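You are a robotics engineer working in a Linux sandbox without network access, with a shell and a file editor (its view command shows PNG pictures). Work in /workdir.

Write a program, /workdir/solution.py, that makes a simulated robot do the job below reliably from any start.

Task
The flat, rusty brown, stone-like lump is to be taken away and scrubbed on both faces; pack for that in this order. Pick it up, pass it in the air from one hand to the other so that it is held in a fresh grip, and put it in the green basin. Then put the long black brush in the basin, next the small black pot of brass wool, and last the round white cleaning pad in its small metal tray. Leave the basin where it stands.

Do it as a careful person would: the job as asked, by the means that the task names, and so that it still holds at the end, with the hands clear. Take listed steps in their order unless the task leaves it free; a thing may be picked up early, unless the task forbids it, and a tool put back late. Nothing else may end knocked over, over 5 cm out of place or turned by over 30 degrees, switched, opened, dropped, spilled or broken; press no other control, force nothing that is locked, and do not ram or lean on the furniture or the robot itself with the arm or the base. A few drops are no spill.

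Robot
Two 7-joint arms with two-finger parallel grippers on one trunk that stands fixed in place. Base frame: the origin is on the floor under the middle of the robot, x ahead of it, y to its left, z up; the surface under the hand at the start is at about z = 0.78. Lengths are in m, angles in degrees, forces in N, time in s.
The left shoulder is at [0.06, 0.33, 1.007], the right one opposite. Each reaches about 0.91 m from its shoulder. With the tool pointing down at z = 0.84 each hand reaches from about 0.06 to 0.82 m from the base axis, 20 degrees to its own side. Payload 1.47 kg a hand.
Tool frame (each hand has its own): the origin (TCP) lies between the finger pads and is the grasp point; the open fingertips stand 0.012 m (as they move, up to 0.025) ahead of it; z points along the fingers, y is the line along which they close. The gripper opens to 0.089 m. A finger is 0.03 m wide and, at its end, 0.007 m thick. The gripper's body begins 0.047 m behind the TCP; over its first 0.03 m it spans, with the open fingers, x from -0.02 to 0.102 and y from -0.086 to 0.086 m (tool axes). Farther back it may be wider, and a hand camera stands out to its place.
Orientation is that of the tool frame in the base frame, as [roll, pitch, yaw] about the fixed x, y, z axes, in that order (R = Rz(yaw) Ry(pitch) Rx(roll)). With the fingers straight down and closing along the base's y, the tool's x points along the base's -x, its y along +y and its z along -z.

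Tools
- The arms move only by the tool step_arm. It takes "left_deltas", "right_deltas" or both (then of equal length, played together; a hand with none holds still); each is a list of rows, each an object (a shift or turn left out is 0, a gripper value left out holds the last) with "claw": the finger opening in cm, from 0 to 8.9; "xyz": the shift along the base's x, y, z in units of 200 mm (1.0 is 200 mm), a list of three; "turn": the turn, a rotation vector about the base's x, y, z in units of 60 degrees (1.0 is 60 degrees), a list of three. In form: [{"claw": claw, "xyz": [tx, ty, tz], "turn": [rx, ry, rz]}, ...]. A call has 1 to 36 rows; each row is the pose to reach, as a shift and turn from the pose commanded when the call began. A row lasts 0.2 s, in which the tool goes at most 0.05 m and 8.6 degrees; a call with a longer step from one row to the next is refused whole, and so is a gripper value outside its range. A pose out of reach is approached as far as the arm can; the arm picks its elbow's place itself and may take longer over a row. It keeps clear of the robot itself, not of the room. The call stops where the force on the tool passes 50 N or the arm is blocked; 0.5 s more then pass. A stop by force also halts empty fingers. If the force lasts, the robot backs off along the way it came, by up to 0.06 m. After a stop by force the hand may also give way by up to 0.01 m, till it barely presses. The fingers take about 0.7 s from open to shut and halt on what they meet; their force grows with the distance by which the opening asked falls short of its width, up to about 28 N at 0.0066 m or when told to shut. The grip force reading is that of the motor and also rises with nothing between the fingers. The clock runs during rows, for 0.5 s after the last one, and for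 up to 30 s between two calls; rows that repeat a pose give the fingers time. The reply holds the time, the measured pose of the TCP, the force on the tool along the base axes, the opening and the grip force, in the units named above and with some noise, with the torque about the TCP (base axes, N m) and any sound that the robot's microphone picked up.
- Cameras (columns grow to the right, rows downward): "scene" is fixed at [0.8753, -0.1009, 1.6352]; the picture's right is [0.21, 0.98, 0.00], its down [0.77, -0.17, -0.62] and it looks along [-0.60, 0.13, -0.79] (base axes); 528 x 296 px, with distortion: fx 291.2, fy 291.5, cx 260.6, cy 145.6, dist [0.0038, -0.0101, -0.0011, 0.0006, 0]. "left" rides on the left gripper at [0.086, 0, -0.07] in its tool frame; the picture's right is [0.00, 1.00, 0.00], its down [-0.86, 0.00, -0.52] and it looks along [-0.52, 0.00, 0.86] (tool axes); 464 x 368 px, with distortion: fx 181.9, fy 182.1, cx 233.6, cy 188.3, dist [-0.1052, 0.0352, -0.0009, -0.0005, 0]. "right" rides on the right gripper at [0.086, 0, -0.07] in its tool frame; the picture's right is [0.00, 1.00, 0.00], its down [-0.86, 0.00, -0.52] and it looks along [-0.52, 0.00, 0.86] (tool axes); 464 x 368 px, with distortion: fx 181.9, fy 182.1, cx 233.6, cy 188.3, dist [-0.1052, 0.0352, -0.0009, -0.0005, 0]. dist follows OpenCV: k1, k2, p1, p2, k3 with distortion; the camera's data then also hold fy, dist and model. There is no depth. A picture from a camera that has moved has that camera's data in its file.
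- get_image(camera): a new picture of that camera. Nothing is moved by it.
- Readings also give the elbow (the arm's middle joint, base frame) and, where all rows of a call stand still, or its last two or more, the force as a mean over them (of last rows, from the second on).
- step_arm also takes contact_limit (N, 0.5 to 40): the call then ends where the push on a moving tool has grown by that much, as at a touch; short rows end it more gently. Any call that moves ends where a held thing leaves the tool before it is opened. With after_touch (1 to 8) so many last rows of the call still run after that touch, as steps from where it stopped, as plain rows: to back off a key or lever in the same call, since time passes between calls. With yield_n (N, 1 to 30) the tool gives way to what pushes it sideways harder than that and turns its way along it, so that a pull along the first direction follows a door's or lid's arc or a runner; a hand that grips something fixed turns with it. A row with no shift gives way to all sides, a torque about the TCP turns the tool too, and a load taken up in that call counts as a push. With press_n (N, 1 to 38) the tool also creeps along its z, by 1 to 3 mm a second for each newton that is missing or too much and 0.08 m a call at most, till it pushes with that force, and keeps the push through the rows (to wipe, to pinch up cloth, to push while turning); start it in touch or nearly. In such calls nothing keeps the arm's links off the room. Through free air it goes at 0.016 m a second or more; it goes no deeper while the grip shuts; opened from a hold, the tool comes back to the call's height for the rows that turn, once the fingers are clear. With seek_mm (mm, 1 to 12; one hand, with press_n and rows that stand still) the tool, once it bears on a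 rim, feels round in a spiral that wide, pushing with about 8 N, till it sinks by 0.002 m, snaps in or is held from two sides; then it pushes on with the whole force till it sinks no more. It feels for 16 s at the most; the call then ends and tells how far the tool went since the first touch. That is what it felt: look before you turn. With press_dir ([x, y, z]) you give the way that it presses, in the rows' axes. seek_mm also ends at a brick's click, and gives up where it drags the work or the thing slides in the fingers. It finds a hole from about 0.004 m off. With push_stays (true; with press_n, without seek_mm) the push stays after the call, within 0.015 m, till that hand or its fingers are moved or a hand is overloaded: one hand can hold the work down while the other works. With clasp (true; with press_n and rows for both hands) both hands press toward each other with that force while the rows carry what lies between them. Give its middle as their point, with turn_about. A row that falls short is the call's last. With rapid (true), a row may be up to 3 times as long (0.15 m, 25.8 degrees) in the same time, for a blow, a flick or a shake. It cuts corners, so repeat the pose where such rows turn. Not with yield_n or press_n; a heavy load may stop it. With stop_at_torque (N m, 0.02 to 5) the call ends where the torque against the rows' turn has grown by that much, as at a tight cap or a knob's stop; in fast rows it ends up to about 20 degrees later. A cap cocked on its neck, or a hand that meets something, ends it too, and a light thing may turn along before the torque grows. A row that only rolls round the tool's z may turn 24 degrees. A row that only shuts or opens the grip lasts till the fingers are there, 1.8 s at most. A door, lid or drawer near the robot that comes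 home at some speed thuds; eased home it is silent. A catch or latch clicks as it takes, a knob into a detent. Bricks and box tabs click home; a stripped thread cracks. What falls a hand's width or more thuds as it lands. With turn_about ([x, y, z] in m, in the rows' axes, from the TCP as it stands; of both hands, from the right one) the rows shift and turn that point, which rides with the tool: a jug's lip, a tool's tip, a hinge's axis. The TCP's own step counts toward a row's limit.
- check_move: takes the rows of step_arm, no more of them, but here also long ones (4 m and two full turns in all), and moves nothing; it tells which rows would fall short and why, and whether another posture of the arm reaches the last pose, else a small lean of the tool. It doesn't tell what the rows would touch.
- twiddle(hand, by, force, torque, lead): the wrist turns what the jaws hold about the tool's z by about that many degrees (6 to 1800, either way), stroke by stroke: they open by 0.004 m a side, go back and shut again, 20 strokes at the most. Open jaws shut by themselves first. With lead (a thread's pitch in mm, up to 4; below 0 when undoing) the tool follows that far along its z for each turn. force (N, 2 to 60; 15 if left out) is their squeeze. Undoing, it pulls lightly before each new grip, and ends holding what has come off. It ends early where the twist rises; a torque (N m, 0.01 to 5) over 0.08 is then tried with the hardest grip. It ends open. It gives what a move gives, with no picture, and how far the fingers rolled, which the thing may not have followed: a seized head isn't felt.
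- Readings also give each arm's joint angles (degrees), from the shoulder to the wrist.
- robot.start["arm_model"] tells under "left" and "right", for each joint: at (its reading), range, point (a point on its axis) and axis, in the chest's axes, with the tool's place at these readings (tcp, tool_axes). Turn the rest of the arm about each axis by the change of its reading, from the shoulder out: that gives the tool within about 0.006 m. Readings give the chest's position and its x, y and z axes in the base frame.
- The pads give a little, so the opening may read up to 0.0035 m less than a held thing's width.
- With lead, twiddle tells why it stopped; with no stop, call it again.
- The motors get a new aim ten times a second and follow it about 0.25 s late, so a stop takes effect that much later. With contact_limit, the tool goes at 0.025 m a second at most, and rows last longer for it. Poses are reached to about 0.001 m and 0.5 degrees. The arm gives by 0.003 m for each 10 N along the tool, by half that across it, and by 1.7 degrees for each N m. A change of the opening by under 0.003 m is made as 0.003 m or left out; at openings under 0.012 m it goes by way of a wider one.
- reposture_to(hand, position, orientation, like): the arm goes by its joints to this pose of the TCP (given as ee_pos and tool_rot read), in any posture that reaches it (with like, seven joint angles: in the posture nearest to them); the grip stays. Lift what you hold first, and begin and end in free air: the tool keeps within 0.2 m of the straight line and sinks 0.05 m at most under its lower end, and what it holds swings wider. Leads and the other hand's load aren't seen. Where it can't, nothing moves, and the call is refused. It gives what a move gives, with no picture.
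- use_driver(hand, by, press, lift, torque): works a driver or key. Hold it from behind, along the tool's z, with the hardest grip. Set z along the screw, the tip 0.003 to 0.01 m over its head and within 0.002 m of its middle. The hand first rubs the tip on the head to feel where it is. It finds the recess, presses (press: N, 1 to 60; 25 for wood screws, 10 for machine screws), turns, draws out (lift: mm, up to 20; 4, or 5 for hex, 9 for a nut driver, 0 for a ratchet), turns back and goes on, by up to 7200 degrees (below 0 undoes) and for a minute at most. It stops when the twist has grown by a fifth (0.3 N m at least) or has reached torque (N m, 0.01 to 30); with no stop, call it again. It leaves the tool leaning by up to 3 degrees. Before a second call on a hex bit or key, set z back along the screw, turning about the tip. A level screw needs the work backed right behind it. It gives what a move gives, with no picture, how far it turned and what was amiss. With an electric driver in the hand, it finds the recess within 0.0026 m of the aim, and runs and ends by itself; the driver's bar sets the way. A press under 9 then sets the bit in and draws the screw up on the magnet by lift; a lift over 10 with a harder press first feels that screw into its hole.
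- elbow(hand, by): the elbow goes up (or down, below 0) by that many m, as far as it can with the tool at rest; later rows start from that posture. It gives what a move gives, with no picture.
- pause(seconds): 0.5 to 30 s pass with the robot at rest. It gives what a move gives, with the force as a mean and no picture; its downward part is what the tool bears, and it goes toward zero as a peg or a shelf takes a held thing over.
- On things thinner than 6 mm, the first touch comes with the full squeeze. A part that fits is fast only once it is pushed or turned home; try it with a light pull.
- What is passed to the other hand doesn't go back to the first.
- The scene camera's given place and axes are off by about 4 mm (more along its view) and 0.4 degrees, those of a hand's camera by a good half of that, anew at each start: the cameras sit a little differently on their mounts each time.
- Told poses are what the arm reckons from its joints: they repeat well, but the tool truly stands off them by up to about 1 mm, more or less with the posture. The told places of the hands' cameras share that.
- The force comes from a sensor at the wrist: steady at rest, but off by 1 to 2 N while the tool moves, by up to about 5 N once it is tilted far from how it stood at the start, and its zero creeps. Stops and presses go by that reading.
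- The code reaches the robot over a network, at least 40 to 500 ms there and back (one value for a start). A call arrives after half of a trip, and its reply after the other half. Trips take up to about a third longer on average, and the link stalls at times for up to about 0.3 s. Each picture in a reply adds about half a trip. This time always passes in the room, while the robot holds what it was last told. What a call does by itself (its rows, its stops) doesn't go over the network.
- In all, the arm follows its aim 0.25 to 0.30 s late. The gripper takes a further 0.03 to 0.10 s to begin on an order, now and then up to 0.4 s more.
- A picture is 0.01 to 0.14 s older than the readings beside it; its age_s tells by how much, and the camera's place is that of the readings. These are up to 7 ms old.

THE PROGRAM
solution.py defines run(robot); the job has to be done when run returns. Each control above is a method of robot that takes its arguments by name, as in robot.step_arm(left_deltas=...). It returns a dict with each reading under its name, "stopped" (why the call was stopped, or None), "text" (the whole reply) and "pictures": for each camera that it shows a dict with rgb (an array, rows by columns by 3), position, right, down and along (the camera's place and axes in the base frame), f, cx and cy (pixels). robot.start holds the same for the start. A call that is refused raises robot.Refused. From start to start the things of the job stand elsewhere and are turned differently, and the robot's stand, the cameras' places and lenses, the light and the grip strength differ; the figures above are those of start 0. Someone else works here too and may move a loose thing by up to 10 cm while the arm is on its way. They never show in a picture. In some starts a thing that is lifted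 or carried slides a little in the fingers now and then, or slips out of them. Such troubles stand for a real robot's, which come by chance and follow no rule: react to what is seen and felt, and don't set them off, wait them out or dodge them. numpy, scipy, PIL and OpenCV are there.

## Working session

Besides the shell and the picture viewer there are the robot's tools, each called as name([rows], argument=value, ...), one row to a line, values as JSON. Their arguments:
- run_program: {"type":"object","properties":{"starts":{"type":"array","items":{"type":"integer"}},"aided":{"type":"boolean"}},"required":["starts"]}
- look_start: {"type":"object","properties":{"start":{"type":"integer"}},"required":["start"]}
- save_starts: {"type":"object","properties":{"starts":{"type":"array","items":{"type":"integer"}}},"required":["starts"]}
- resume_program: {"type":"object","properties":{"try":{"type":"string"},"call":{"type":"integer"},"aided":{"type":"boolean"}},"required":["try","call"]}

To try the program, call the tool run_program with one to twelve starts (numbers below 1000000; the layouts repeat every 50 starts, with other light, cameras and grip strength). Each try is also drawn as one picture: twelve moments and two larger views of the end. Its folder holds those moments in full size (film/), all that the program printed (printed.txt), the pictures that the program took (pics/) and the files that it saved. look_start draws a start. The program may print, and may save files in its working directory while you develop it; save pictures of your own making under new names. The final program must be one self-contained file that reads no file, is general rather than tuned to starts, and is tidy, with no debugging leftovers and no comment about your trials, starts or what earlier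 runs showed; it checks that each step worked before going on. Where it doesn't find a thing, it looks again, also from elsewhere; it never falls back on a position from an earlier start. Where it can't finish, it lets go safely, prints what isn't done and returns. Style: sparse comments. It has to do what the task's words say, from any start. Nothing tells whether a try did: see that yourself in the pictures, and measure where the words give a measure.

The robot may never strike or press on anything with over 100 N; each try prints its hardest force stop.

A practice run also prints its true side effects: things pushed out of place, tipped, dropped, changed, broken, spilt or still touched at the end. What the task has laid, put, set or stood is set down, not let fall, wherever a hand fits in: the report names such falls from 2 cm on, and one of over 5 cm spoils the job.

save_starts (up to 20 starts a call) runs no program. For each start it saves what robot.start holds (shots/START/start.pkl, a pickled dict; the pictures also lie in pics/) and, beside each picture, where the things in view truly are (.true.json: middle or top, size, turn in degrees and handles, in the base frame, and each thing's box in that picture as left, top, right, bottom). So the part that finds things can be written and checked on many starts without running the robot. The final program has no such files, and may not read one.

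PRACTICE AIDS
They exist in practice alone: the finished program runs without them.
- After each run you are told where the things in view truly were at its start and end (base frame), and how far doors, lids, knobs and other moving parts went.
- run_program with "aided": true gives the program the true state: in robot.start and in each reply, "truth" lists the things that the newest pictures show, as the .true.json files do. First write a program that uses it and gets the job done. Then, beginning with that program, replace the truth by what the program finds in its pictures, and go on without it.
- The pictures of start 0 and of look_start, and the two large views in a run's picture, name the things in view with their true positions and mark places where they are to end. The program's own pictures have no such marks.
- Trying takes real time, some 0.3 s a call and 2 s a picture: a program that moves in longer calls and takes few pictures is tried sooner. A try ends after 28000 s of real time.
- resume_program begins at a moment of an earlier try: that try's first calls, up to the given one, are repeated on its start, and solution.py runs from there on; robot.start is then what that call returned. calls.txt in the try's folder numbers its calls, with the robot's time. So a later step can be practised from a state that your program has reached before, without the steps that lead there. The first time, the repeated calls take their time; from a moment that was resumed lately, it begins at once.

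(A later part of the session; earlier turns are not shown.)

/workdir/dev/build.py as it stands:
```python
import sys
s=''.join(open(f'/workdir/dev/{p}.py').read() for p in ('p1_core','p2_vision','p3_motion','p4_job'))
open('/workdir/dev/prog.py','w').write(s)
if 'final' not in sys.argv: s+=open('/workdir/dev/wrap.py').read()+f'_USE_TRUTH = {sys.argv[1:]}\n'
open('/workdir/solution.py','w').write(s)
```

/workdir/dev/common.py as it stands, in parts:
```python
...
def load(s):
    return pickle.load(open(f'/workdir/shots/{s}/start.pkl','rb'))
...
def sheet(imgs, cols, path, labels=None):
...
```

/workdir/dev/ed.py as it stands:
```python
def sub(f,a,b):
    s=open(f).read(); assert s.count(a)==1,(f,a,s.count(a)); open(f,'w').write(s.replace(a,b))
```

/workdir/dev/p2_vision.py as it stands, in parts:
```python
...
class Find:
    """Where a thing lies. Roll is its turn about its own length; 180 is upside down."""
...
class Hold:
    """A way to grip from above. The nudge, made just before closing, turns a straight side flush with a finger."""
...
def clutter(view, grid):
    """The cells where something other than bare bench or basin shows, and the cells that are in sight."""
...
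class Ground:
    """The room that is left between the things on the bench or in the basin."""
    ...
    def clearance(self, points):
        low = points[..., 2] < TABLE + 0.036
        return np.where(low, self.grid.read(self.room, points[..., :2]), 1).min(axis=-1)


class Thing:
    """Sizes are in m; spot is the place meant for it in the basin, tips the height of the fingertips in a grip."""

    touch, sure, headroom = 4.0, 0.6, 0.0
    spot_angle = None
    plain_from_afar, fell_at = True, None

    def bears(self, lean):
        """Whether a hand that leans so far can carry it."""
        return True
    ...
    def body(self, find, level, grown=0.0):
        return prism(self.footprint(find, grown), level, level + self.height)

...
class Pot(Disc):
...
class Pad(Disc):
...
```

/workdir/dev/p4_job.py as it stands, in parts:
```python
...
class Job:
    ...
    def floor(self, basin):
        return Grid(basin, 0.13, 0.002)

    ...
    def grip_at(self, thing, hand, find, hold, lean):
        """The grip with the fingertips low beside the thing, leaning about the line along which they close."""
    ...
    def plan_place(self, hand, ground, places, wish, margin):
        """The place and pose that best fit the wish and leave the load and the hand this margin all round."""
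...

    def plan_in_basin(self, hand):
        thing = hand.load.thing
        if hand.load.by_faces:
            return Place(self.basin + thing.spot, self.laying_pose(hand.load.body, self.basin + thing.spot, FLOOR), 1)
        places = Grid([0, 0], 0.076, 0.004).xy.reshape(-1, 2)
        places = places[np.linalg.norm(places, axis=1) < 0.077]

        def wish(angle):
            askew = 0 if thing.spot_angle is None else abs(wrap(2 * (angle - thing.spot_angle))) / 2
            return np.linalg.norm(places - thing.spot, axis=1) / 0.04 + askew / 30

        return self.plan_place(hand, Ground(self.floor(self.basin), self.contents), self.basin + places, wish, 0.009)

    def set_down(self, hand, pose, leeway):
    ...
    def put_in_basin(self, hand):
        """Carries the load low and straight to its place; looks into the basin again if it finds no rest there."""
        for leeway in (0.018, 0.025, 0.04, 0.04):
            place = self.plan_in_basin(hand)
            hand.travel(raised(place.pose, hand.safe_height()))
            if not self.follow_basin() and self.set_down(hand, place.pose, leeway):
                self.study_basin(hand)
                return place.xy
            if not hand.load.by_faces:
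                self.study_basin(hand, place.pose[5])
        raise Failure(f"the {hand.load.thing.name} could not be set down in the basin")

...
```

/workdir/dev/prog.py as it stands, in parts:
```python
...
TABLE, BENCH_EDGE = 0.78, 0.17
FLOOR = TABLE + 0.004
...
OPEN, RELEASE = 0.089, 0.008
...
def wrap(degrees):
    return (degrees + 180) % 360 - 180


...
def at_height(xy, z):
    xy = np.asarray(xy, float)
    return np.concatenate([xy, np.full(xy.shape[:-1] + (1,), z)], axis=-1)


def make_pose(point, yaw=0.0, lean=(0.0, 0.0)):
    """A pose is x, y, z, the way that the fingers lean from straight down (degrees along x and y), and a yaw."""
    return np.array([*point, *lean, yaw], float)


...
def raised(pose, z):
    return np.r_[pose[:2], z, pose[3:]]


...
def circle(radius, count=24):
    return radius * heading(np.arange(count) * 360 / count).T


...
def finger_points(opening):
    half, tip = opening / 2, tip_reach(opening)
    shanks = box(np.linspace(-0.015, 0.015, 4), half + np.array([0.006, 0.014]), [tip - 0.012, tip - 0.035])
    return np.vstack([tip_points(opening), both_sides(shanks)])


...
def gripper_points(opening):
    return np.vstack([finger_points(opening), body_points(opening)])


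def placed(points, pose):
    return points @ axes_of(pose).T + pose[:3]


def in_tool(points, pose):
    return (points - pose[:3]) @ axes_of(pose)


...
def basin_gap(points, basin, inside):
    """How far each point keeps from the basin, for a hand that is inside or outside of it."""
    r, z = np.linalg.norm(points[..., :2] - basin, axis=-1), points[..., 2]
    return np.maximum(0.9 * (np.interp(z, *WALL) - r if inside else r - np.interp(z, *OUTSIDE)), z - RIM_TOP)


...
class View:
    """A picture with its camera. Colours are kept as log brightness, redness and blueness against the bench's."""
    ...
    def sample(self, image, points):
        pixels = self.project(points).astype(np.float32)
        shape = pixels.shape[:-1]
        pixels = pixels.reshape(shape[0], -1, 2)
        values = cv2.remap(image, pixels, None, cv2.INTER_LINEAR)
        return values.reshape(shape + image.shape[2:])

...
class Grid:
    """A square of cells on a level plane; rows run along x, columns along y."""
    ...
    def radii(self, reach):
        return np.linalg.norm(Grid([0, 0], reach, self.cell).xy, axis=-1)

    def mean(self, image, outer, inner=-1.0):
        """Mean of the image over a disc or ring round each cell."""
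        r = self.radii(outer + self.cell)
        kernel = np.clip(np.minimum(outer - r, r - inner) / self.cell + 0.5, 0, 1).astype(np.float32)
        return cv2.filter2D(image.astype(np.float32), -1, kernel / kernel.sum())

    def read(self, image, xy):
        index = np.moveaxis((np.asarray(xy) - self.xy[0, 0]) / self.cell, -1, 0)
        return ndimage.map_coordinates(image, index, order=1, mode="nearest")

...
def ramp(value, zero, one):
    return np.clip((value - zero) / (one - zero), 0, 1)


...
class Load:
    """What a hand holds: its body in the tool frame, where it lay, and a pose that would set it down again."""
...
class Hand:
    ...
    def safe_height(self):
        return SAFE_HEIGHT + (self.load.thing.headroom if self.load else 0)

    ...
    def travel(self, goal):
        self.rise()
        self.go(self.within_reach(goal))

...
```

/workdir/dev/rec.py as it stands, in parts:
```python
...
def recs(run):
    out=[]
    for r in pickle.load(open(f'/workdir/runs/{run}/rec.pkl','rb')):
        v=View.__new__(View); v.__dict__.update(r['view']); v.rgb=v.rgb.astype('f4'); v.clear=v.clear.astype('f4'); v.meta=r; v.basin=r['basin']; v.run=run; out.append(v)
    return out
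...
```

View /workdir/view/a.png

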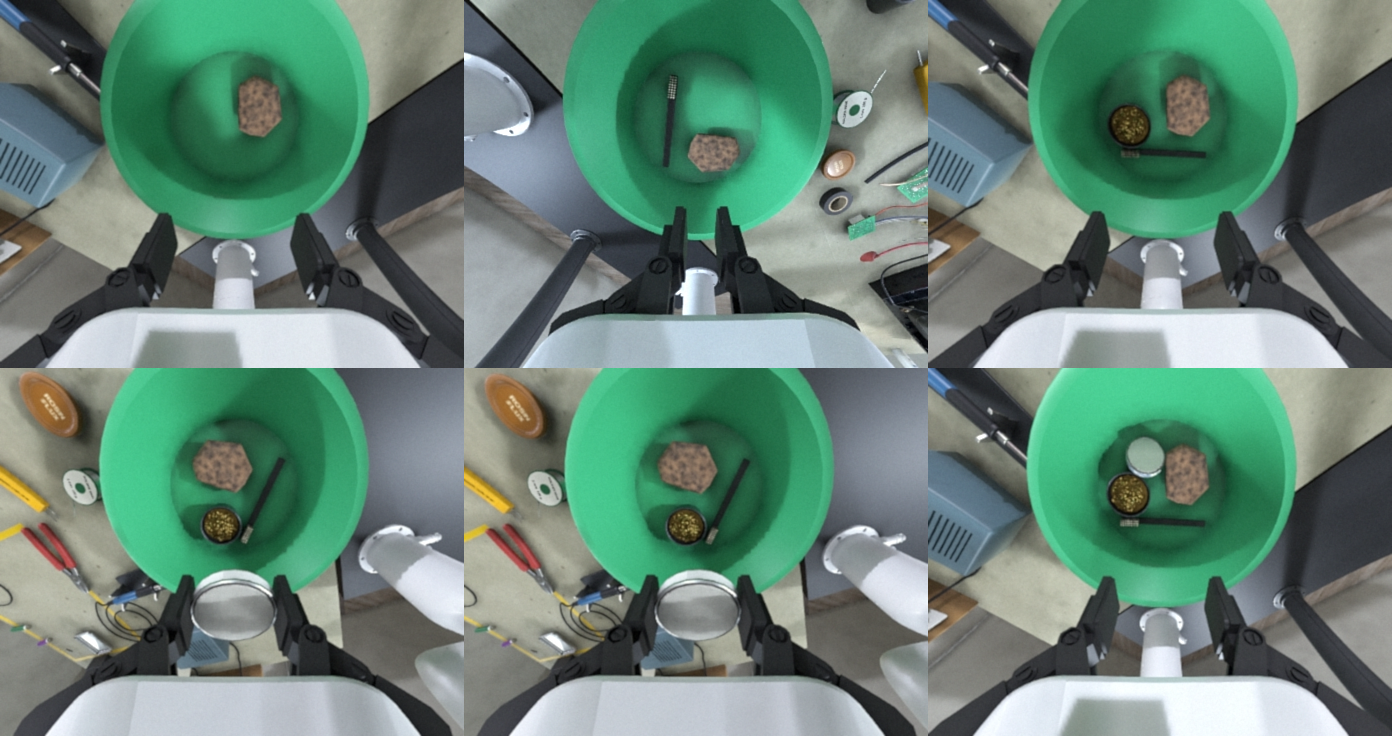

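```bash
cd /workdir/runs/040_start1009/pics; python -c "
from PIL import Image
L=[('137_left.png',(150,130,320,300)),('162_left.png',(150,110,320,280)),('167_left.png',(150,130,320,300)),('181_left.png',(150,130,320,300)),('189_left.png',(150,130,320,300)),('198_left.png',(150,20,320,190))]
o=Image.new('RGB',(3*425,2*425))
for k,(f,b) in enumerate(L): o.paste(Image.open(f).crop(b).resize((425,425),Image.LANCZOS),((k%3)*425,(k//3)*425))
o.save('/workdir/view/a.png')"; cat /workdir/dev/wrap.py | head -150
```

```text
# ================= development wrapper =================
import sys as _sys, pickle as _pickle, traceback as _tb, time as _time
_run = run
_WAS = {}; _REC = []; _TRUTH = {}; _LAST = {}
_NAMES = {'Lump': 'rusty scrap iron lump', 'Brush': 'flux brush', 'Pot': 'brass wool tip cleaner', 'Pad': 'alcohol pad'}
def _r(x, n=3): return np.round(np.asarray(x, float), n).tolist()
class _Proxy:
    def __init__(s, robot): s.r = robot; s.start = robot.start; s.Refused = robot.Refused; s.n = 0; s.t = 0
    def __getattr__(s, name):
        def call(**k):
            s.n += 1
            r = getattr(s.r, name)(**k)
            s.t = r.get('time', s.t)
            _LAST['now'] = {t['name']: t for t in r.get('truth', []) if 'centre' in t}
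            for n, t in _LAST['now'].items():
                old = _WAS.get(n); _WAS[n] = t; job = _LAST.get('job')
                held = job and job.to_do and n == _NAMES[type(job.to_do[0]).__name__] and (job.left.load or job.right.load)
                d = old and np.linalg.norm(np.array(t['centre']) - old['centre'])
                if old and d > 0.006 and n != 'insulation offcut' and not held and not _WAS.get(('held', n)): print(f'  MOVED call {s.n} {n} {old["centre"]} -> {t["centre"]} d {d:.3f} yaw {old.get("yaw")} -> {t.get("yaw")} tilt {t.get("tilt")}')
                _WAS['held', n] = bool(held)
            job = _LAST.get('job')
            if job and job.to_do:
                t = _LAST['now'].get(_NAMES[type(job.to_do[0]).__name__])
                for h in (job.left, job.right):
                    if not h.load: _WAS.pop(h.side, None)
                    elif t and h.side + '_ee_pos' in r:
                        ax = Rotation.from_euler('xyz', r[h.side+'_tool_rot'], degrees=True).as_matrix()
                        now = (np.array(t['centre']) - r[h.side+'_ee_pos']) @ ax * 1000
                        old = _WAS.get(h.side); _WAS[h.side] = now, t['tilt'], s.t
                        if old and np.linalg.norm(now - old[0]) > 2.2 and not k.get('contact_limit') and 'claw' not in str(k):
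                            print(f'  SLID call {s.n} t {old[2]:.0f}-{s.t:.0f} {h.side} {job.to_do[0].name} {_r(old[0],0)} -> {_r(now,0)} tilt {old[1]} -> {t["tilt"]} z {t["centre"][2]} w {r[h.side+"_gripper_width"]} {(r.get("stopped") or "")[:90]}')
            if name == 'get_image':
                _LAST['pic'] = r['pictures'][k['camera']]; _LAST['cam'] = k['camera']
                _LAST['truth'] = {t['name']: t for t in r.get('truth', []) if 'centre' in t}
                _TRUTH.update(_LAST['truth'])
            return r
        return call
def _wrap(cls, name, after=None, before=None):
    f = getattr(cls, name)
    def g(*a, **k):
        if before: before(*a, **k)
        r = f(*a, **k)
        if after: after(r, *a, **k)
        return r
    setattr(cls, name, g)
def _caller(skip=()):
    return [f.name for f in _tb.extract_stack() if f.name not in ('g', '_caller', '_seen', '<lambda>', 'look', 'scene', 'look_down')][-1]
def _seen(view, obj, *a, **k):
    view.id = len(_REC); view.truth = _LAST['truth']; job = _LAST['job']
    _REC.append(dict(view=dict(view.__dict__, rgb=view.rgb.astype('u1'), clear=view.clear.astype('u1')), cam=_LAST['cam'], by=_caller(), thing=type(job.to_do[0]).__name__ if job.to_do else None,
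                     known=dict(_TRUTH), left=job.left.pose, right=job.right.pose, widths=(job.left.width, job.right.width), basin=job.basin, call=job.robot.n))
    print(f'  pic {view.id} {_LAST["cam"]} {_REC[-1]["by"]} call {job.robot.n}')
def _moved(r, h, goal, touch=None):
    R = h.job.reading; e = h.pose - goal; x = ''
    t = h.job.to_do and _LAST.get('now', {}).get(_NAMES[type(h.job.to_do[0]).__name__])
    if t and np.linalg.norm(t['centre']-h.pose[:3]) < 0.1: x = f"IN {_r(in_tool(np.array(t['centre']), h.pose)*1000,0)} tilt {t['tilt']} yaw {wrap(t['yaw']-h.pose[5]):.0f}"
    print(f'  [{h.job.robot.n} {R["time"]:.0f}s] {h.side[0]} {_r(goal[:3])} {_r(goal[3:],0)} {"T" if touch else ""} err {_r(e[:3]*1000,1)} {np.abs(e[3:]).max():.1f} w {h.width} q {_r(R[h.side+"_joint angles"],0)} F {R[h.side+"_contact_force"]} {x} {(r or "")[:(170 if "blocked" in (r or "") else 70)]}')
def _found(r, thing, view, near, half, least):
    t = view.truth.get(_NAMES[type(thing).__name__])
    for f in r[:3]:
        print(f'  find {thing.name} pic {view.id} score {f.score:.2f} {_r(f.xy)} ang {f.angle:.0f} roll {f.roll}', t and f'ERR {_r((f.xy-t["centre"][:2])*1000,1)} yaw {wrap(f.angle-t["yaw"]):.1f} tilt {t["tilt"]}')
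    if not r: print(f'  find {thing.name} pic {view.id} none', t and t['centre'])
def _true_find(thing, view, near, half):
    t = view.truth.get(_NAMES[type(thing).__name__])
    if not t or np.abs(np.array(t['centre'][:2]) - near).max() > half: return []
    return [Find(1.0, np.array(t['centre'][:2]), t['yaw'] if isinstance(thing, Brush) else 0.0)]
def run(robot):
    out = _sys.stdout; _sys.stdout = open('log.txt', 'w'); t0 = _time.process_time()
    for cls in (Lump, Brush, Pot, Pad):
        if cls.__name__ in _USE_TRUTH: cls.find = _true_find
    _wrap(Thing, 'search', _found)
    _wrap(Job, '__init__', lambda r, job, robot: (_LAST.update(job=job), print('offsets', _r(job.left.mount.offset()*1000,1), _r(job.right.mount.offset()*1000,1), 'tints', _r(job.left.tint), _r(job.right.tint), _r(job.scene_tint))))
    _wrap(Hand, 'look', _seen); _wrap(Job, 'scene', _seen); _wrap(Hand, 'glide', _moved)
    _wrap(Hand, 'squeeze', lambda r, h: print('  squeeze', h.side, h.width, h.job.reading[h.side+'_gripper_force'], h.job.reading[h.side+'_contact_force']))
    _wrap(Hand, 'unfold', lambda r, h: print('  unfold', h.side, _r(h.pose), h.job.reading[h.side+'_joint angles']))
    _wrap(Job, 'plan_grip', lambda r, *a: print('  grip', r and (r.hand.side, _r(r.pose[:3]), _r(r.pose[3:],0), r.aside is not None and ('ASIDE', _r(r.aside)))))
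    _wrap(Job, 'plan_place', lambda r, job, *a: print('  place', _r(r.pose[:3]), _r(r.pose[3:],0), 'rel', _r(r.xy-job.basin), 'room', _r(r.room)))
    _wrap(Job, 'basin_gained', lambda r, job, th, before: print('  gained', r, round((job.contents & ~ndimage.binary_dilation(before, iterations=2)).sum()*0.04, 1)))
    _wrap(Job, 'follow_basin', lambda r, job: print('  follow', r))
    _wrap(Job, 'study_basin', lambda r, job, *a: print('  basin', _r(job.basin), 'basin' in _TRUTH and _r((job.basin-_TRUTH['basin']['centre'][:2])*1000,1), 'taken cm2', job.contents.sum()*0.04))
    _wrap(Hand, 'slip_out', lambda r, h: _moved(h.job.reading['stopped'], h, h.pose))
    def held(r, lump, views, centre, axes, tool):
        t = views[-1].truth.get(_NAMES['Lump'])
        print('  held: shift', _r((r[0]-centre)@tool*1000,1), 'turn', _r(Rotation.from_matrix(r[1]@axes.T).as_rotvec(degrees=True)@tool,1), 'agree %.2f' % r[2], t and ('ERR', _r((r[0]-t['centre'])@tool*1000,1), t['tilt'], round(np.degrees(np.arccos(r[1][2,2])))))
    _wrap(Lump, 'fit_held', held)
    def reviewed(r, b, load, view, pose):
        t = view.truth.get(_NAMES['Brush'])
        print('  review: swing', load.swing, 'middle', _r(load.body.mean(axis=0)*1000,0), t and ('TRUE', _r(in_tool(np.array(t['centre']), pose)*1000,0), t['tilt']))
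    _wrap(Brush, 'review', reviewed)
    for name in ('pack', 'pick', 'close_on', 'pass_over', 'put_in_basin', 'bring_nearer', 'slide_clear', 'put_back', 'give_up'):
        _wrap(Job, name, before=lambda job, *a, name=name: print(name.upper(), job.to_do and job.to_do[0].name))
    try: _run(_Proxy(robot))
    except Exception: _tb.print_exc(file=_sys.stdout)
    finally:
        _pickle.dump(_REC, open('rec.pkl', 'wb')); print('cpu %.0f s' % (_time.process_time()-t0), 'pics', len(_REC), 'calls', _LAST['job'].robot.n)
        _sys.stdout.close(); _sys.stdout = out
        L = open('log.txt').read().splitlines()
        print('\n'.join(l[:200] for l in L[1:] if l[0] != ' ' and not l.split()[0].isupper())[-600:])
```

View /workdir/view/a.png

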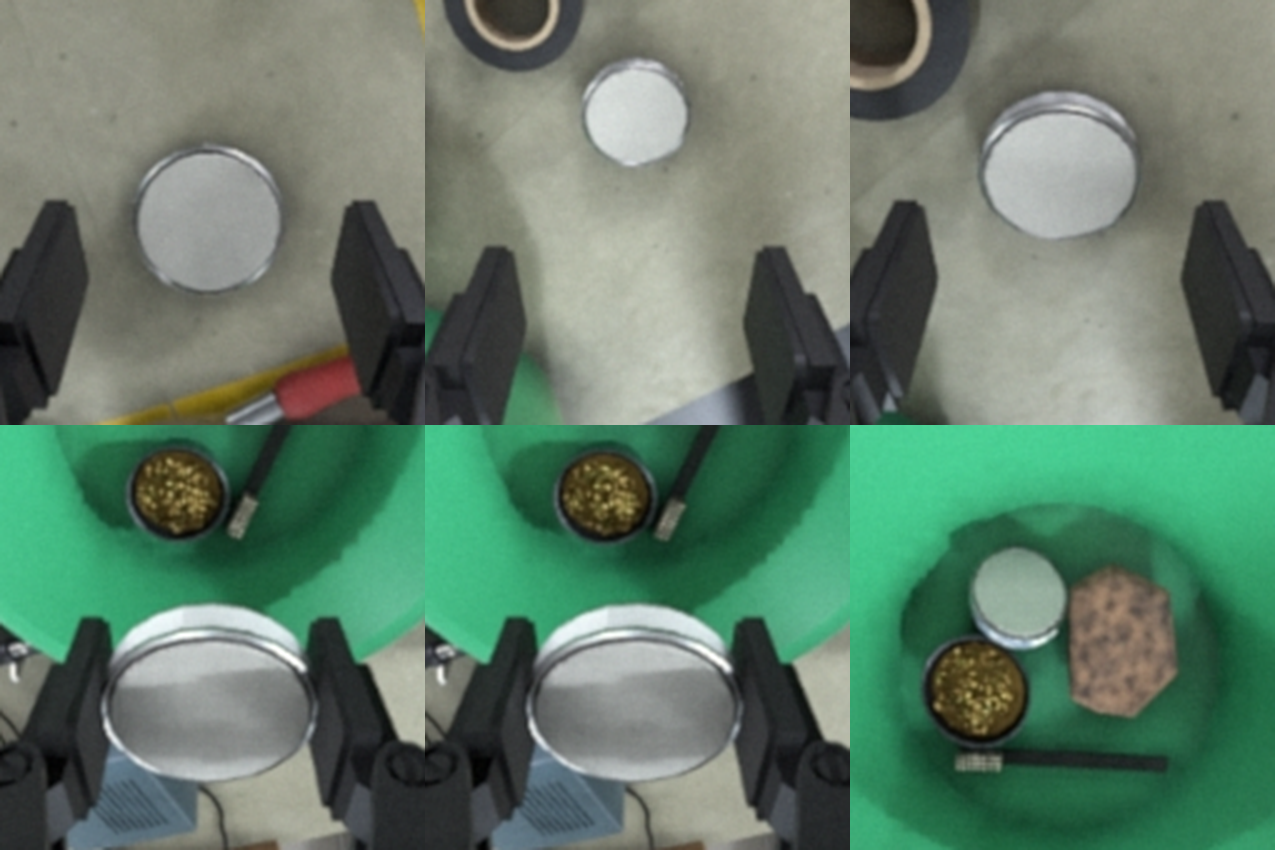

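```bash
cd /workdir/runs; python - <<'E'
import glob,re,collections
rows=[]
for f in sorted(glob.glob('03[0-9]_start*/log.txt')):
    cur=None; last={}
    for l in open(f):
        m=re.match(r'(PUT_IN_BASIN|BRING_NEARER|PACK) (.*)',l)
        if m: cur=m.group(1),m.group(2)
        m=re.match(r'  place .* rel (\[.*?\]) room (\S+)',l)
        if m and cur[0]=='PUT_IN_BASIN': last.setdefault(cur[1],[]).append((m.group(1),float(m.group(2))))
    rows.append((f,last))
print(len(rows))
for f,last in rows:
    bad={k:v for k,v in last.items() if min(r for _,r in v)<0.005 or len(v)>2}
    if bad: print(f[:13],bad, last.get('black brush'))
E
```

```text
84
030_start309/ {'cleaning pad': [('[0.072, -0.02]', 0.004)]} [('[-0.044, 0.012]', 0.009)]
032_start375/ {'cleaning pad': [('[0.056, -0.016]', -0.002), ('[0.056, -0.016]', 0.001), ('[0.056, -0.02]', -0.004)]} [('[-0.044, 0.008]', 0.009)]
032_start376/ {'black brush': [('[-0.056, 0.004]', 0.008), ('[-0.052, 0.004]', 0.009), ('[-0.052, 0.004]', 0.008)]} [('[-0.056, 0.004]', 0.008), ('[-0.052, 0.004]', 0.009), ('[-0.052, 0.004]', 0.008)]
034_start396/ {'cleaning pad': [('[0.06, -0.012]', -0.001), ('[0.06, -0.012]', -0.0), ('[0.06, -0.008]', 0.0)]} [('[-0.044, 0.012]', 0.011)]
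```

```bash
cd /workdir/dev; mkdir -p bak9; cp p?_*.py bak9/; cat ed.py; cat rec.py; grep -n "pic .* study_basin" ../runs/032_start375/log.txt ../runs/034_start396/log.txt ../runs/030_start309/log.txt
```

```text
def sub(f,a,b):
    s=open(f).read(); assert s.count(a)==1,(f,a,s.count(a)); open(f,'w').write(s.replace(a,b))
from common import *; import prog; from prog import *
def recs(run):
    out=[]
    for r in pickle.load(open(f'/workdir/runs/{run}/rec.pkl','rb')):
        v=View.__new__(View); v.__dict__.update(r['view']); v.rgb=v.rgb.astype('f4'); v.clear=v.clear.astype('f4'); v.meta=r; v.basin=r['basin']; v.run=run; out.append(v)
    return out
def show(run,ids,cols=3,path='/workdir/view/a.png'):
    V=recs(run); sheet([V[i].rgb.astype('u1') for i in ids],cols,path,[f"{i} {V[i].meta['cam']} {V[i].meta['by']}" for i in ids])
if __name__=='__main__':
    import sys; show(sys.argv[1],[int(a) for a in sys.argv[2:]])
../runs/032_start375/log.txt:6:  pic 1 left study_basin call 5
../runs/032_start375/log.txt:53:  pic 8 left study_basin call 43
../runs/032_start375/log.txt:103:  pic 16 left study_basin call 76
../runs/032_start375/log.txt:134:  pic 21 left study_basin call 97
../runs/032_start375/log.txt:165:  pic 26 left study_basin call 117
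../runs/032_start375/log.txt:176:  pic 28 left study_basin call 126
../runs/032_start375/log.txt:187:  pic 30 left study_basin call 136
../runs/034_start396/log.txt:6:  pic 1 left study_basin call 5
../runs/034_start396/log.txt:60:  pic 10 left study_basin call 49
../runs/034_start396/log.txt:109:  pic 18 left study_basin call 82
../runs/034_start396/log.txt:140:  pic 23 left study_basin call 103
../runs/034_start396/log.txt:194:  pic 31 left study_basin call 138
../runs/034_start396/log.txt:205:  pic 33 left study_basin call 146
../runs/034_start396/log.txt:216:  pic 35 left study_basin call 155
../runs/030_start309/log.txt:6:  pic 1 left study_basin call 5
../runs/030_start309/log.txt:54:  pic 8 left study_basin call 45
../runs/030_start309/log.txt:101:  pic 15 left study_basin call 77
../runs/030_start309/log.txt:132:  pic 20 left study_basin call 98
../runs/030_start309/log.txt:165:  pic 25 left study_basin call 120
```

```bash
cd /workdir/dev; python - <<'E'
from ed import sub
sub('p2_vision.py','''        return np.where(low, self.grid.read(self.room, points[..., :2]), 1).min(axis=-1)

''','''        return np.where(low, self.grid.read(self.room, points[..., :2]), 1).min(axis=-1)


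class BasinFloor(Ground):
    """Where room is short, a thing had better rest on the thin brush than be wedged between the bulky ones."""

    def __init__(self, grid, taken):
        super().__init__(grid, taken)
        bulky = Ground(grid, ndimage.binary_opening(taken, grid.radii(0.014) < 0.0145))
        self.room = np.minimum(bulky.room, np.maximum(self.room, 0.004 + 0.1 * self.room))

''')
sub('p4_job.py','''    def plan_in_basin(self, hand):
        thing''','''    def plan_in_basin(self, hand, tried=()):
        """The spots keep room for what is still to come, so the last thing may go anywhere."""
        thing''')
sub('p4_job.py','''        places = places[np.linalg.norm(places, axis=1) < 0.077]

        def wish(angle):
            askew = 0 if thing.spot_angle is None else abs(wrap(2 * (angle - thing.spot_angle))) / 2
            return np.linalg.norm(places - thing.spot, axis=1) / 0.04 + askew / 30

        return self.plan_place(hand, Ground(self.floor(self.basin), self.contents), self.basin + places, wish, 0.009)
''','''        places = self.basin + places[np.linalg.norm(places, axis=1) < 0.077]
        cost = np.linalg.norm(places - self.basin - thing.spot, axis=1) / (0.04 if self.to_do[1:] else 0.2)
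        cost += sum(ramp(np.linalg.norm(places - xy, axis=1), 0.05, 0.02) for xy in tried)

        def wish(angle):
            return cost if thing.spot_angle is None else cost + abs(wrap(2 * (angle - thing.spot_angle))) / 60

        return self.plan_place(hand, BasinFloor(self.floor(self.basin), self.contents), places, wish, 0.009)
''')
sub('p4_job.py','''        for leeway in (0.018, 0.025, 0.04, 0.04):
            place = self.plan_in_basin(hand)
            hand.travel(raised(place.pose, hand.safe_height()))
''','''        tried = []
        for leeway in (0.018, 0.025, 0.04, 0.04):
            place = self.plan_in_basin(hand, tried)
            tried.append(place.xy)
            hand.travel(raised(place.pose, hand.safe_height()))
''')
E
python build.py final
cat > t19.py <<'E'
from rec import *; import json, sys
from PIL import Image
def picview(run,name,basin):
    j=json.load(open(f'/workdir/runs/{run}/pics/{name}.json')); j['rgb']=np.asarray(Image.open(f'/workdir/runs/{run}/pics/{name}.png').convert('RGB'))
    first=json.load(open(f'/workdir/runs/{run}/pics/000_{name[4:]}.json')); first['rgb']=np.asarray(Image.open(f'/workdir/runs/{run}/pics/000_{name[4:]}.png').convert('RGB'))
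    for d in (j,first): d.setdefault('f',d.get('fx'))
    return View(j,tint=View(first).tint,basin=basin)
def plan(view,thing,side='left',tried=(),rest=1,lean=0):
    job=Job.__new__(Job); job.basin=view.basin; fl=job.floor(job.basin)
    taken,seen=clutter(view,fl); job.contents=taken&seen&(fl.radii(0.13)<0.115); job.to_do=[thing]*rest
    h=Hand.__new__(Hand); h.job=job; h.side=side; h.outward=1 if side=='left' else -1; h.shoulder=np.array([0.06,0.33*h.outward,1.007])
    f=Find(1,np.array([0.55,0.1])); h.way_out=lambda *a:np.zeros(3)
    g=job.grip_at(thing,h,f,Hold(f.xy,0.0),lean)
    h.load=Load(thing,thing.width,in_tool(thing.body(f,TABLE),g.pose),f,TABLE,g.pose)
    p=job.plan_in_basin(h,tried)
    G=Grid(job.basin,0.13,0.0007); im=np.ascontiguousarray(view.sample(view.rgb,at_height(G.xy,TABLE+0.015)).astype('u1'))
    B=BasinFloor(fl,job.contents); 
    bul=ndimage.binary_opening(job.contents, fl.radii(0.014) < 0.0145)
    for m,c in ((job.contents,(255,255,0)),(bul,(255,0,0))):
        cs,_=cv2.findContours((fl.read(m.astype('f4'),G.xy)>0.5).astype('u1'),cv2.RETR_LIST,cv2.CHAIN_APPROX_NONE); cv2.drawContours(im,cs,-1,c,1)
    for pts,c in ((h.load.body,(255,255,255)),(finger_points(thing.width+RELEASE),(0,0,255))):
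        for q in placed(pts,p.pose):
            r,cc=((q[:2]-G.xy[0,0])/G.cell).astype(int); cv2.circle(im,(int(cc),int(r)),2,c,-1)
    return p,im,f'{np.round(p.xy-job.basin,3)} room {p.room:.4f}'
if __name__=='__main__':
    cases=[recs('032_start375')[21],recs('034_start396')[23],recs('030_start309')[20],picview('040_start1009','130_left',np.array([0.34,0.08]))]
    ims=[];labs=[]
    for k in range(2):
      for v in cases:
        tried=[plan(v,Pad())[0].xy] if k else []
        p,im,l=plan(v,Pad(),tried=tried); ims.append(im); labs.append(l)
    sheet(ims,4,'/workdir/view/a.png',labs); print(labs)
E
python t19.py
```

```text
['[-0.032  0.064] room 0.0038', '[-0.036  0.04 ] room 0.0036', '[-0.024  0.068] room 0.0039', '[-0.032  0.04 ] room 0.0038', '[-0.044  0.012] room 0.0037', '[-0.068 -0.004] room 0.0036', '[-0.048  0.024] room 0.0037', '[-0.06  -0.004] room 0.0038']
```

View /workdir/view/a.png

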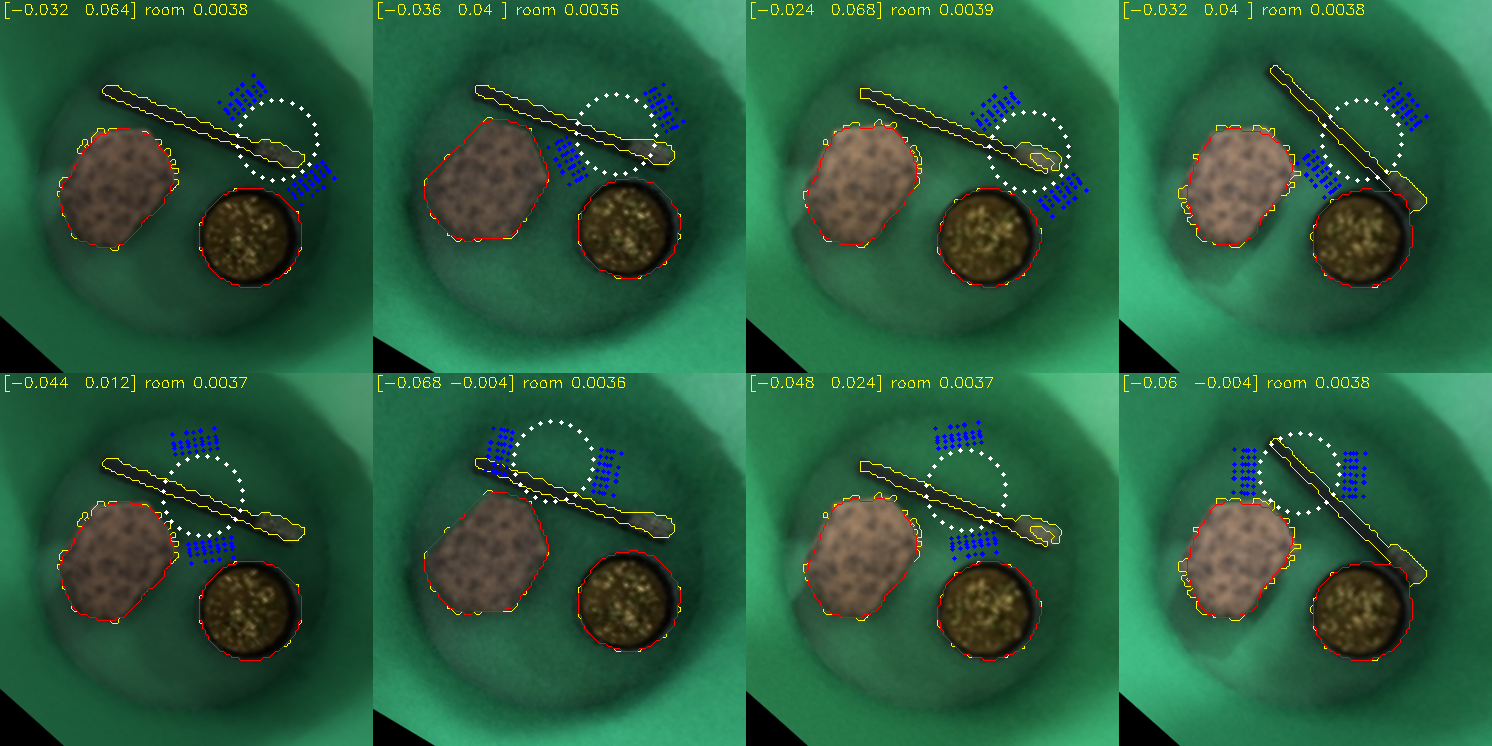

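```bash
cd /workdir/runs; for r in 032_start375 034_start396 030_start309; do echo == $r; awk '/^PACK black/,/^PACK cleaning/' $r/log.txt | grep -E "^  (grip|place|find|review)|^[A-Z]" | cut -c1-150; done; python - <<'E'
import glob,re,collections
c=collections.Counter()
for f in sorted(glob.glob('03[0-9]_start*/log.txt')):
    cur=None; last=None
    for l in open(f):
        m=re.match(r'(PUT_IN_BASIN|BRING_NEARER|PACK) (.*)',l)
        if m: cur=m.group(1),m.group(2)
        m=re.match(r'  place (\[.*?\]) (\[.*?\]) rel (\[.*?\]) room (\S+)',l)
        if m and cur==('PUT_IN_BASIN','black brush'): 
            a=eval(m.group(2)); last=(m.group(3), round(a[2]/10)*10, round((a[0]**2+a[1]**2)**.5))
    c[last]+=1
for k,v in c.most_common(): print(k,v)
E
```

```text
== 032_start375
PACK black brush
PICK black brush
  find black brush pic 9 score 1.00 [0.622, -0.061] ang 94 roll 0 ERR [1.8, 3.9] yaw 0.3 tilt 0
  grip ('left', [0.619, -0.025, 0.805], [0.0, -0.0, -86.0], False)
  find black brush pic 10 score 0.98 [0.622, -0.065] ang 94 roll 0 ERR [2.5, -0.2] yaw 0.0 tilt 0
  grip ('left', [0.62, -0.029, 0.805], [0.0, -0.0, -86.0], False)
CLOSE_ON black brush
  find black brush pic 11 score 0.40 [0.644, -0.022] ang 277 roll 0 ERR [-1.4, 24.8] yaw -176.6 tilt 0
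  find black brush pic 11 score 0.32 [0.648, -0.076] ang 273 roll 0 ERR [3.0, -29.2] yaw 178.8 tilt 0
  find black brush pic 11 score 0.30 [0.648, -0.077] ang 274 roll 0 ERR [3.1, -30.2] yaw 179.7 tilt 0
  find black brush pic 12 score 0.96 [0.647, -0.046] ang 94 roll 0 ERR [1.6, 0.7] yaw -0.1 tilt 0
  grip ('left', [0.642, 0.017, 0.805], [0.0, -0.0, -86.0], False)
  find black brush pic 13 score 0.99 [0.647, -0.047] ang 94 roll 0 ERR [2.0, -0.4] yaw 0.2 tilt 0
  grip ('left', [0.642, 0.015, 0.805], [0.0, -0.0, -86.0], False)
CLOSE_ON black brush
  find black brush pic 14 score 0.70 [0.647, -0.047] ang 94 roll 0 ERR [1.5, -0.4] yaw 0.0 tilt 0
PUT_IN_BASIN black brush
  place [0.318, 0.149, 0.809] [0.0, -0.0, -112.0] rel [-0.044, 0.008] room 0.009
PACK pot of brass wool
PICK pot of brass wool
  find pot of brass wool pic 17 score 0.89 [0.54, 0.083] ang 0 roll 0.0 ERR [-0.5, 2.8] yaw -90.0 tilt 0
  grip ('left', [0.54, 0.083, 0.812], [0.0, -0.0, -20.0], False)
  find pot of brass wool pic 18 score 0.99 [0.542, 0.08] ang 0 roll 0.0 ERR [1.5, -0.3] yaw -90.0 tilt 0
  grip ('left', [0.542, 0.08, 0.812], [0.0, -0.0, -20.0], False)
CLOSE_ON pot of brass wool
  find pot of brass wool pic 19 score 0.97 [0.542, 0.081] ang 0 roll 0.0 ERR [1.5, 0.8] yaw -90.0 tilt 0
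PUT_IN_BASIN pot of brass wool
  place [0.375, 0.118, 0.816] [-0.0, -0.0, -72.0] rel [0.036, 0.036] room 0.009
PACK cleaning pad
== 034_start396
PACK black brush
PICK black brush
  find black brush pic 11 score 0.99 [0.671, -0.015] ang 95 roll 0 ERR [1.2, -0.0] yaw 0.6 tilt 0
  grip ('left', [0.668, 0.021, 0.805], [0.0, -0.0, -85.0], ('ASIDE', [0.008, -0.029, 0.0]))
  find black brush pic 12 score 0.99 [0.67, -0.017] ang 94 roll 0 ERR [0.3, -2.0] yaw 0.0 tilt 0
  grip ('left', [0.668, 0.019, 0.805], [0.0, -0.0, -86.0], False)
CLOSE_ON black brush
  find black brush pic 13 score 0.57 [0.68, 0.011] ang 93 roll 0 ERR [0.8, -3.0] yaw 0.4 tilt 0
  find black brush pic 14 score 0.96 [0.679, 0.013] ang 94 roll 0 ERR [0.5, -1.0] yaw 0.5 tilt 0
  grip ('left', [0.676, 0.063, 0.805], [0.0, -0.0, -86.0], False)
  find black brush pic 15 score 0.98 [0.679, 0.013] ang 93 roll 0 ERR [0.5, -1.0] yaw 0.3 tilt 0
  grip ('left', [0.677, 0.063, 0.805], [0.0, -0.0, -87.0], False)
CLOSE_ON black brush
  find black brush pic 16 score 0.94 [0.679, 0.017] ang 94 roll 0 ERR [0.5, 2.9] yaw 0.8 tilt 0
  find black brush pic 16 score 0.69 [0.68, 0.013] ang 92 roll 0 ERR [0.8, -0.9] yaw -0.6 tilt 0
PUT_IN_BASIN black brush
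  place [0.364, 0.188, 0.81] [0.0, -0.0, -111.0] rel [-0.044, 0.012] room 0.011
PACK pot of brass wool
PICK pot of brass wool
  find pot of brass wool pic 19 score 0.62 [0.591, 0.126] ang 0 roll 0.0 ERR [1.2, -4.5] yaw -90.0 tilt 0
  grip ('left', [0.591, 0.126, 0.812], [0.0, -0.0, -20.0], False)
  find pot of brass wool pic 20 score 0.99 [0.591, 0.128] ang 0 roll 0.0 ERR [1.2, -1.5] yaw -90.0 tilt 0
  grip ('left', [0.591, 0.128, 0.812], [0.0, -0.0, -20.0], False)
CLOSE_ON pot of brass wool
  find pot of brass wool pic 21 score 0.98 [0.592, 0.13] ang 0 roll 0.0 ERR [2.2, -0.5] yaw -90.0 tilt 0
PUT_IN_BASIN pot of brass wool
  place [0.422, 0.17, 0.816] [0.0, 0.0, -61.0] rel [0.032, 0.04] room 0.009
PACK cleaning pad
== 030_start309
PACK black brush
PICK black brush
  find black brush pic 9 score 1.00 [0.63, -0.037] ang 91 roll 0 ERR [0.9, 1.0] yaw 0.1 tilt 0
  grip ('left', [0.629, -0.001, 0.805], [0.0, -0.0, -89.0], False)
  find black brush pic 10 score 1.00 [0.629, -0.038] ang 91 roll 0 ERR [0.0, -0.0] yaw 0.1 tilt 0
  grip ('left', [0.628, -0.002, 0.805], [0.0, -0.0, -89.0], False)
CLOSE_ON black brush
  find black brush pic 11 score 0.99 [0.63, -0.038] ang 92 roll 0 ERR [0.6, -0.0] yaw 0.6 tilt 0
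  find black brush pic 11 score 0.37 [0.63, -0.045] ang 94 roll 0 ERR [1.0, -6.8] yaw 3.1 tilt 0
  find black brush pic 12 score 0.98 [0.629, -0.039] ang 91 roll 0 ERR [-0.3, -1.0] yaw 0.4 tilt 0
  grip ('left', [0.627, 0.011, 0.805], [0.0, -0.0, -89.0], False)
CLOSE_ON black brush
  find black brush pic 13 score 0.70 [0.63, -0.045] ang 91 roll 0 ERR [0.7, -7.0] yaw 0.5 tilt 0
PUT_IN_BASIN black brush
  place [0.314, 0.137, 0.81] [-0.0, 0.0, -112.0] rel [-0.044, 0.012] room 0.009
PACK pot of brass wool
PICK pot of brass wool
  find pot of brass wool pic 16 score 0.82 [0.648, 0.087] ang 0 roll 0.0 ERR [4.5, -1.7] yaw -179.0 tilt 0
  grip ('left', [0.648, 0.087, 0.812], [0.0, -0.0, -30.0], False)
  find pot of brass wool pic 17 score 0.99 [0.644, 0.087] ang 0 roll 0.0 ERR [1.5, -1.7] yaw -179.0 tilt 0
  grip ('left', [0.644, 0.087, 0.812], [0.0, -0.0, -40.0], False)
CLOSE_ON pot of brass wool
  find pot of brass wool pic 18 score 0.99 [0.644, 0.088] ang 0 roll 0.0 ERR [1.5, -0.7] yaw -179.0 tilt 0
PUT_IN_BASIN pot of brass wool
  place [0.376, 0.111, 0.816] [-0.0, -0.0, -72.0] rel [0.036, 0.032] room 0.01
PACK cleaning pad
('[-0.052, 0.004]', -100, 0) 25
('[-0.052, 0.008]', -100, 0) 23
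('[-0.056, 0.0]', -90, 0) 6
('[-0.056, 0.004]', -100, 0) 6
('[-0.052, 0.004]', -90, 0) 4
('[-0.044, 0.012]', -110, 0) 3
('[-0.048, 0.004]', -100, 0) 2
('[-0.052, 0.0]', -100, 0) 2
('[-0.056, 0.004]', -90, 0) 2
('[-0.052, 0.0]', -90, 0) 2
('[-0.048, 0.008]', -110, 16) 1
('[-0.056, 0.008]', 80, 0) 1
('[-0.048, 0.024]', 60, 0) 1
('[-0.052, 0.008]', -100, 1) 1
('[-0.036, 0.004]', -120, 8) 1
('[-0.044, 0.008]', -110, 0) 1
('[-0.048, 0.008]', -100, 0) 1
('[-0.052, 0.012]', -110, 0) 1
('[-0.048, 0.008]', -110, 0) 1
```

```bash
cd /workdir/dev; cat > t20.py <<'E'
from t19 import *; import time
def setup(view):
    job=Job.__new__(Job); job.basin=view.basin; fl=job.floor(job.basin)
    taken,seen=clutter(view,fl); job.contents=taken&seen&(fl.radii(0.13)<0.115)
    return job,fl
def rooms(job,fl,thing,contents,places):
    h=Hand.__new__(Hand); h.job=job; h.side='left'; h.outward=1; h.shoulder=np.array([0.06,0.33,1.007]); h.way_out=lambda *a:np.zeros(3)
    f=Find(1,np.array([0.55,0.1])); g=job.grip_at(thing,h,f,Hold(f.xy,0.0),0)
    body=in_tool(thing.body(f,TABLE),g.pose); shape=np.vstack([body,gripper_points(min(OPEN,thing.width+RELEASE))]); G=Ground(fl,contents)
    out=[]
    for yaw in -35+np.arange(-120,121,10):
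        pose=make_pose([0,0,0],yaw); b=placed(body,pose)
        pts=placed(shape,pose)+at_height(places-b[:,:2].mean(0),FLOOR-b[:,2].min())[:,None]
        out.append(np.minimum(G.clearance(pts),basin_gap(pts,job.basin,True).min(-1)))
    return np.max(out,0)
cases=[recs('032_start375')[16],recs('034_start396')[18],recs('030_start309')[15],picview('040_start1009','105_right',np.array([0.34,0.08]))]
for v in cases:
    job,fl=setup(v); P=Grid([0,0],0.08,0.004).xy.reshape(-1,2); P=P[np.linalg.norm(P,axis=1)<0.081]+job.basin
    r=rooms(job,fl,Pot(),job.contents,P); res=[]
    for k in np.where(r>0.003)[0]:
        c=job.contents|(np.linalg.norm(fl.xy-P[k],axis=-1)<0.036)
        free=Ground(fl,c); Q=P[fl.read(free.room,P)>0.022]
        if not len(Q): continue
        q=rooms(job,fl,Pad(),c,Q); res.append((min(r[k],q.max()),r[k],q.max(),P[k]-job.basin,Q[q.argmax()]-job.basin))
    res.sort(key=lambda x:-x[0]); print(len(res))
    for x in res[:4]: print('  ',*[np.round(a,4) for a in x])
E
time python t20.py
```

```text
142
   0.0077 0.0077 0.0081 [ 0.064 -0.008] [0.016 0.048]
   0.0076 0.008 0.0076 [ 0.064 -0.004] [0.016 0.048]
   0.0063 0.0063 0.0078 [ 0.06  -0.008] [0.016 0.048]
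   0.0058 0.0058 0.0086 [ 0.064 -0.012] [0.016 0.044]
142
   0.0073 0.0073 0.0076 [ 0.064 -0.004] [0.016 0.048]
   0.007 0.0082 0.007 [0.064 0.   ] [0.012 0.048]
   0.0057 0.0057 0.007 [ 0.06  -0.004] [0.012 0.048]
   0.0055 0.0077 0.0055 [0.06 0.  ] [0.012 0.052]
151
   0.0077 0.0077 0.0081 [ 0.064 -0.008] [0.016 0.048]
   0.0076 0.008 0.0076 [ 0.064 -0.004] [0.016 0.048]
   0.0063 0.0063 0.0078 [ 0.06  -0.008] [0.016 0.048]
   0.0058 0.0058 0.0104 [ 0.064 -0.012] [0.016 0.044]
104
   0.0036 0.0036 0.0042 [ 0.064 -0.016] [0.032 0.044]
   0.0023 0.0058 0.0023 [ 0.064 -0.012] [0.032 0.044]
   0.0022 0.0041 0.0022 [ 0.068 -0.008] [0.02  0.036]
   0.002 0.0062 0.002 [ 0.06  -0.012] [0.032 0.048]
real	0m32.916s
user	0m32.798s
sys	0m0.146s
```

```bash
cd /workdir/dev; nproc; cat > t21.py <<'E'
from t19 import *; import glob, os, multiprocessing as mp, prog
def contents_after_brush(run):
    V=[v for v in recs(run) if v.meta['by']=='study_basin' and v.meta['thing']=='Brush']
    if not V: return None
    v=V[-1]; return grab(v)
def grab(v):
    fl=Grid(v.basin,0.13,0.002); taken,seen=clutter(v,fl)
    return v.basin,taken&seen&(fl.radii(0.13)<0.115)
def place(job,thing,lean=0):
    h=Hand.__new__(Hand); h.job=job; h.side='left'; h.outward=1; h.shoulder=np.array([0.06,0.33,1.007]); h.way_out=lambda *a:np.zeros(3)
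    f=Find(1,np.array([0.55,0.1])); g=job.grip_at(thing,h,f,Hold(f.xy,0.0),lean)
    h.load=Load(thing,thing.width,in_tool(thing.body(f,TABLE),g.pose),f,TABLE,g.pose)
    return job.plan_in_basin(h)
def sim(a):
    (basin,contents),spot,padspot=a
    prog.BasinFloor=Ground
    job=Job.__new__(Job); job.basin=basin; job.contents=contents; pot,pad=Pot(),Pad(); pot.spot=np.array(spot); pad.spot=np.array(padspot)
    job.to_do=[pot,pad]; p=place(job,pot); fl=job.floor(basin)
    job.contents=contents|(np.linalg.norm(fl.xy-p.xy,axis=-1)<0.036); job.to_do=[pad]; q=place(job,pad)
    return p.room,q.room,*(p.xy-basin),*(q.xy-basin)
if __name__=='__main__':
    if not os.path.exists('basins.pkl'):
        runs=[os.path.basename(os.path.dirname(f)) for f in sorted(glob.glob('/workdir/runs/03[0-9]_start*/rec.pkl'))]
        C={r:contents_after_brush(r) for r in runs}; C={k:v for k,v in C.items() if v}
        C['1009']=grab(picview('040_start1009','105_right',np.array([0.34,0.08])))
        pickle.dump(C,open('basins.pkl','wb'))
    C=pickle.load(open('basins.pkl','rb')); names=list(C)
    with mp.Pool(4) as pool:
        for spot,padspot in (((0,0.047),(0.066,0.014)),((0.066,-0.002),(0.01,0.05)),((0.07,0.006),(0.0,0.05)),((0.0,0.06),(0.066,0.0))):
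            R=np.array(pool.map(sim,[(C[n],spot,padspot) for n in names]))
            print(spot,'pot',np.percentile(R[:,0],[0,5,25,50]).round(4),'pad',np.percentile(R[:,1],[0,5,25,50]).round(4),'median places',np.median(R[:,2:],0).round(3))
            for k in np.argsort(R[:,:2].min(1))[:6]: print('    ',names[k],R[k].round(4))
E
time OMP_NUM_THREADS=1 python t21.py
```

```text
2
(0, 0.047) pot [0.0083 0.0088 0.0092 0.01  ] pad [0.0002 0.0048 0.008  0.009 ] median places [0.004 0.048 0.068 0.012]
     1009 [ 0.009   0.0002  0.044   0.024  -0.048   0.06  ]
     031_start359 [ 0.0092  0.002   0.036   0.036  -0.068   0.036 ]
     034_start396 [ 0.0091  0.002   0.036   0.036  -0.068   0.036 ]
     032_start375 [ 0.0092  0.0021  0.036   0.036  -0.072   0.024 ]
     037_start482 [ 0.0091  0.0045  0.016   0.048   0.072  -0.012 ]
     030_start309 [ 0.0083  0.0058  0.024   0.044   0.072  -0.008 ]
(0.066, -0.002) pot [0.0087 0.0088 0.009  0.0095] pad [0.0007 0.0034 0.0062 0.0082] median places [ 0.06   0.012 -0.004  0.052]
     030_start304 [0.0095 0.0007 0.056  0.02   0.004  0.06  ]
     1009 [0.0104 0.0017 0.06   0.004  0.024  0.072 ]
     037_start482 [0.0096 0.0023 0.056  0.024  0.     0.056 ]
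     034_start396 [0.0089 0.0029 0.056  0.004  0.012  0.056 ]
     032_start375 [0.0103 0.0032 0.06   0.004  0.012  0.052 ]
     034_start397 [ 0.0106  0.0045  0.056   0.024  -0.004   0.056 ]
(0.07, 0.006) pot [0.0087 0.0088 0.009  0.0096] pad [0.0017 0.0024 0.007  0.0081] median places [ 0.06   0.012 -0.004  0.052]
     1009 [0.0104 0.0017 0.06   0.004  0.024  0.072 ]
     032_start375 [0.0112 0.0021 0.06   0.008  0.012  0.052 ]
     030_start309 [0.0112 0.0021 0.06   0.008  0.012  0.052 ]
     034_start396 [0.0106 0.0023 0.056  0.008  0.012  0.056 ]
     037_start482 [0.0096 0.0023 0.056  0.024  0.     0.056 ]
     030_start304 [0.0088 0.0031 0.06   0.02   0.004  0.056 ]
(0.0, 0.06) pot [0.0079 0.0088 0.009  0.0095] pad [0.0002 0.0031 0.0066 0.009 ] median places [0.008 0.052 0.068 0.   ]
     1009 [ 0.009   0.0002  0.044   0.024  -0.048   0.06  ]
     032_start375 [ 0.0089  0.0005  0.028   0.052   0.052  -0.012 ]
     034_start396 [ 0.0079  0.002   0.024   0.044  -0.068   0.036 ]
     031_start359 [ 0.0095  0.0023  0.04    0.048   0.052  -0.016 ]
     038_start403 [0.0097 0.0029 0.012  0.06   0.056  0.008 ]
     031_start365 [ 0.0096  0.0039  0.012   0.06    0.064  -0.008 ]
real	4m32.610s
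user	8m39.416s
sys	0m5.567s
```

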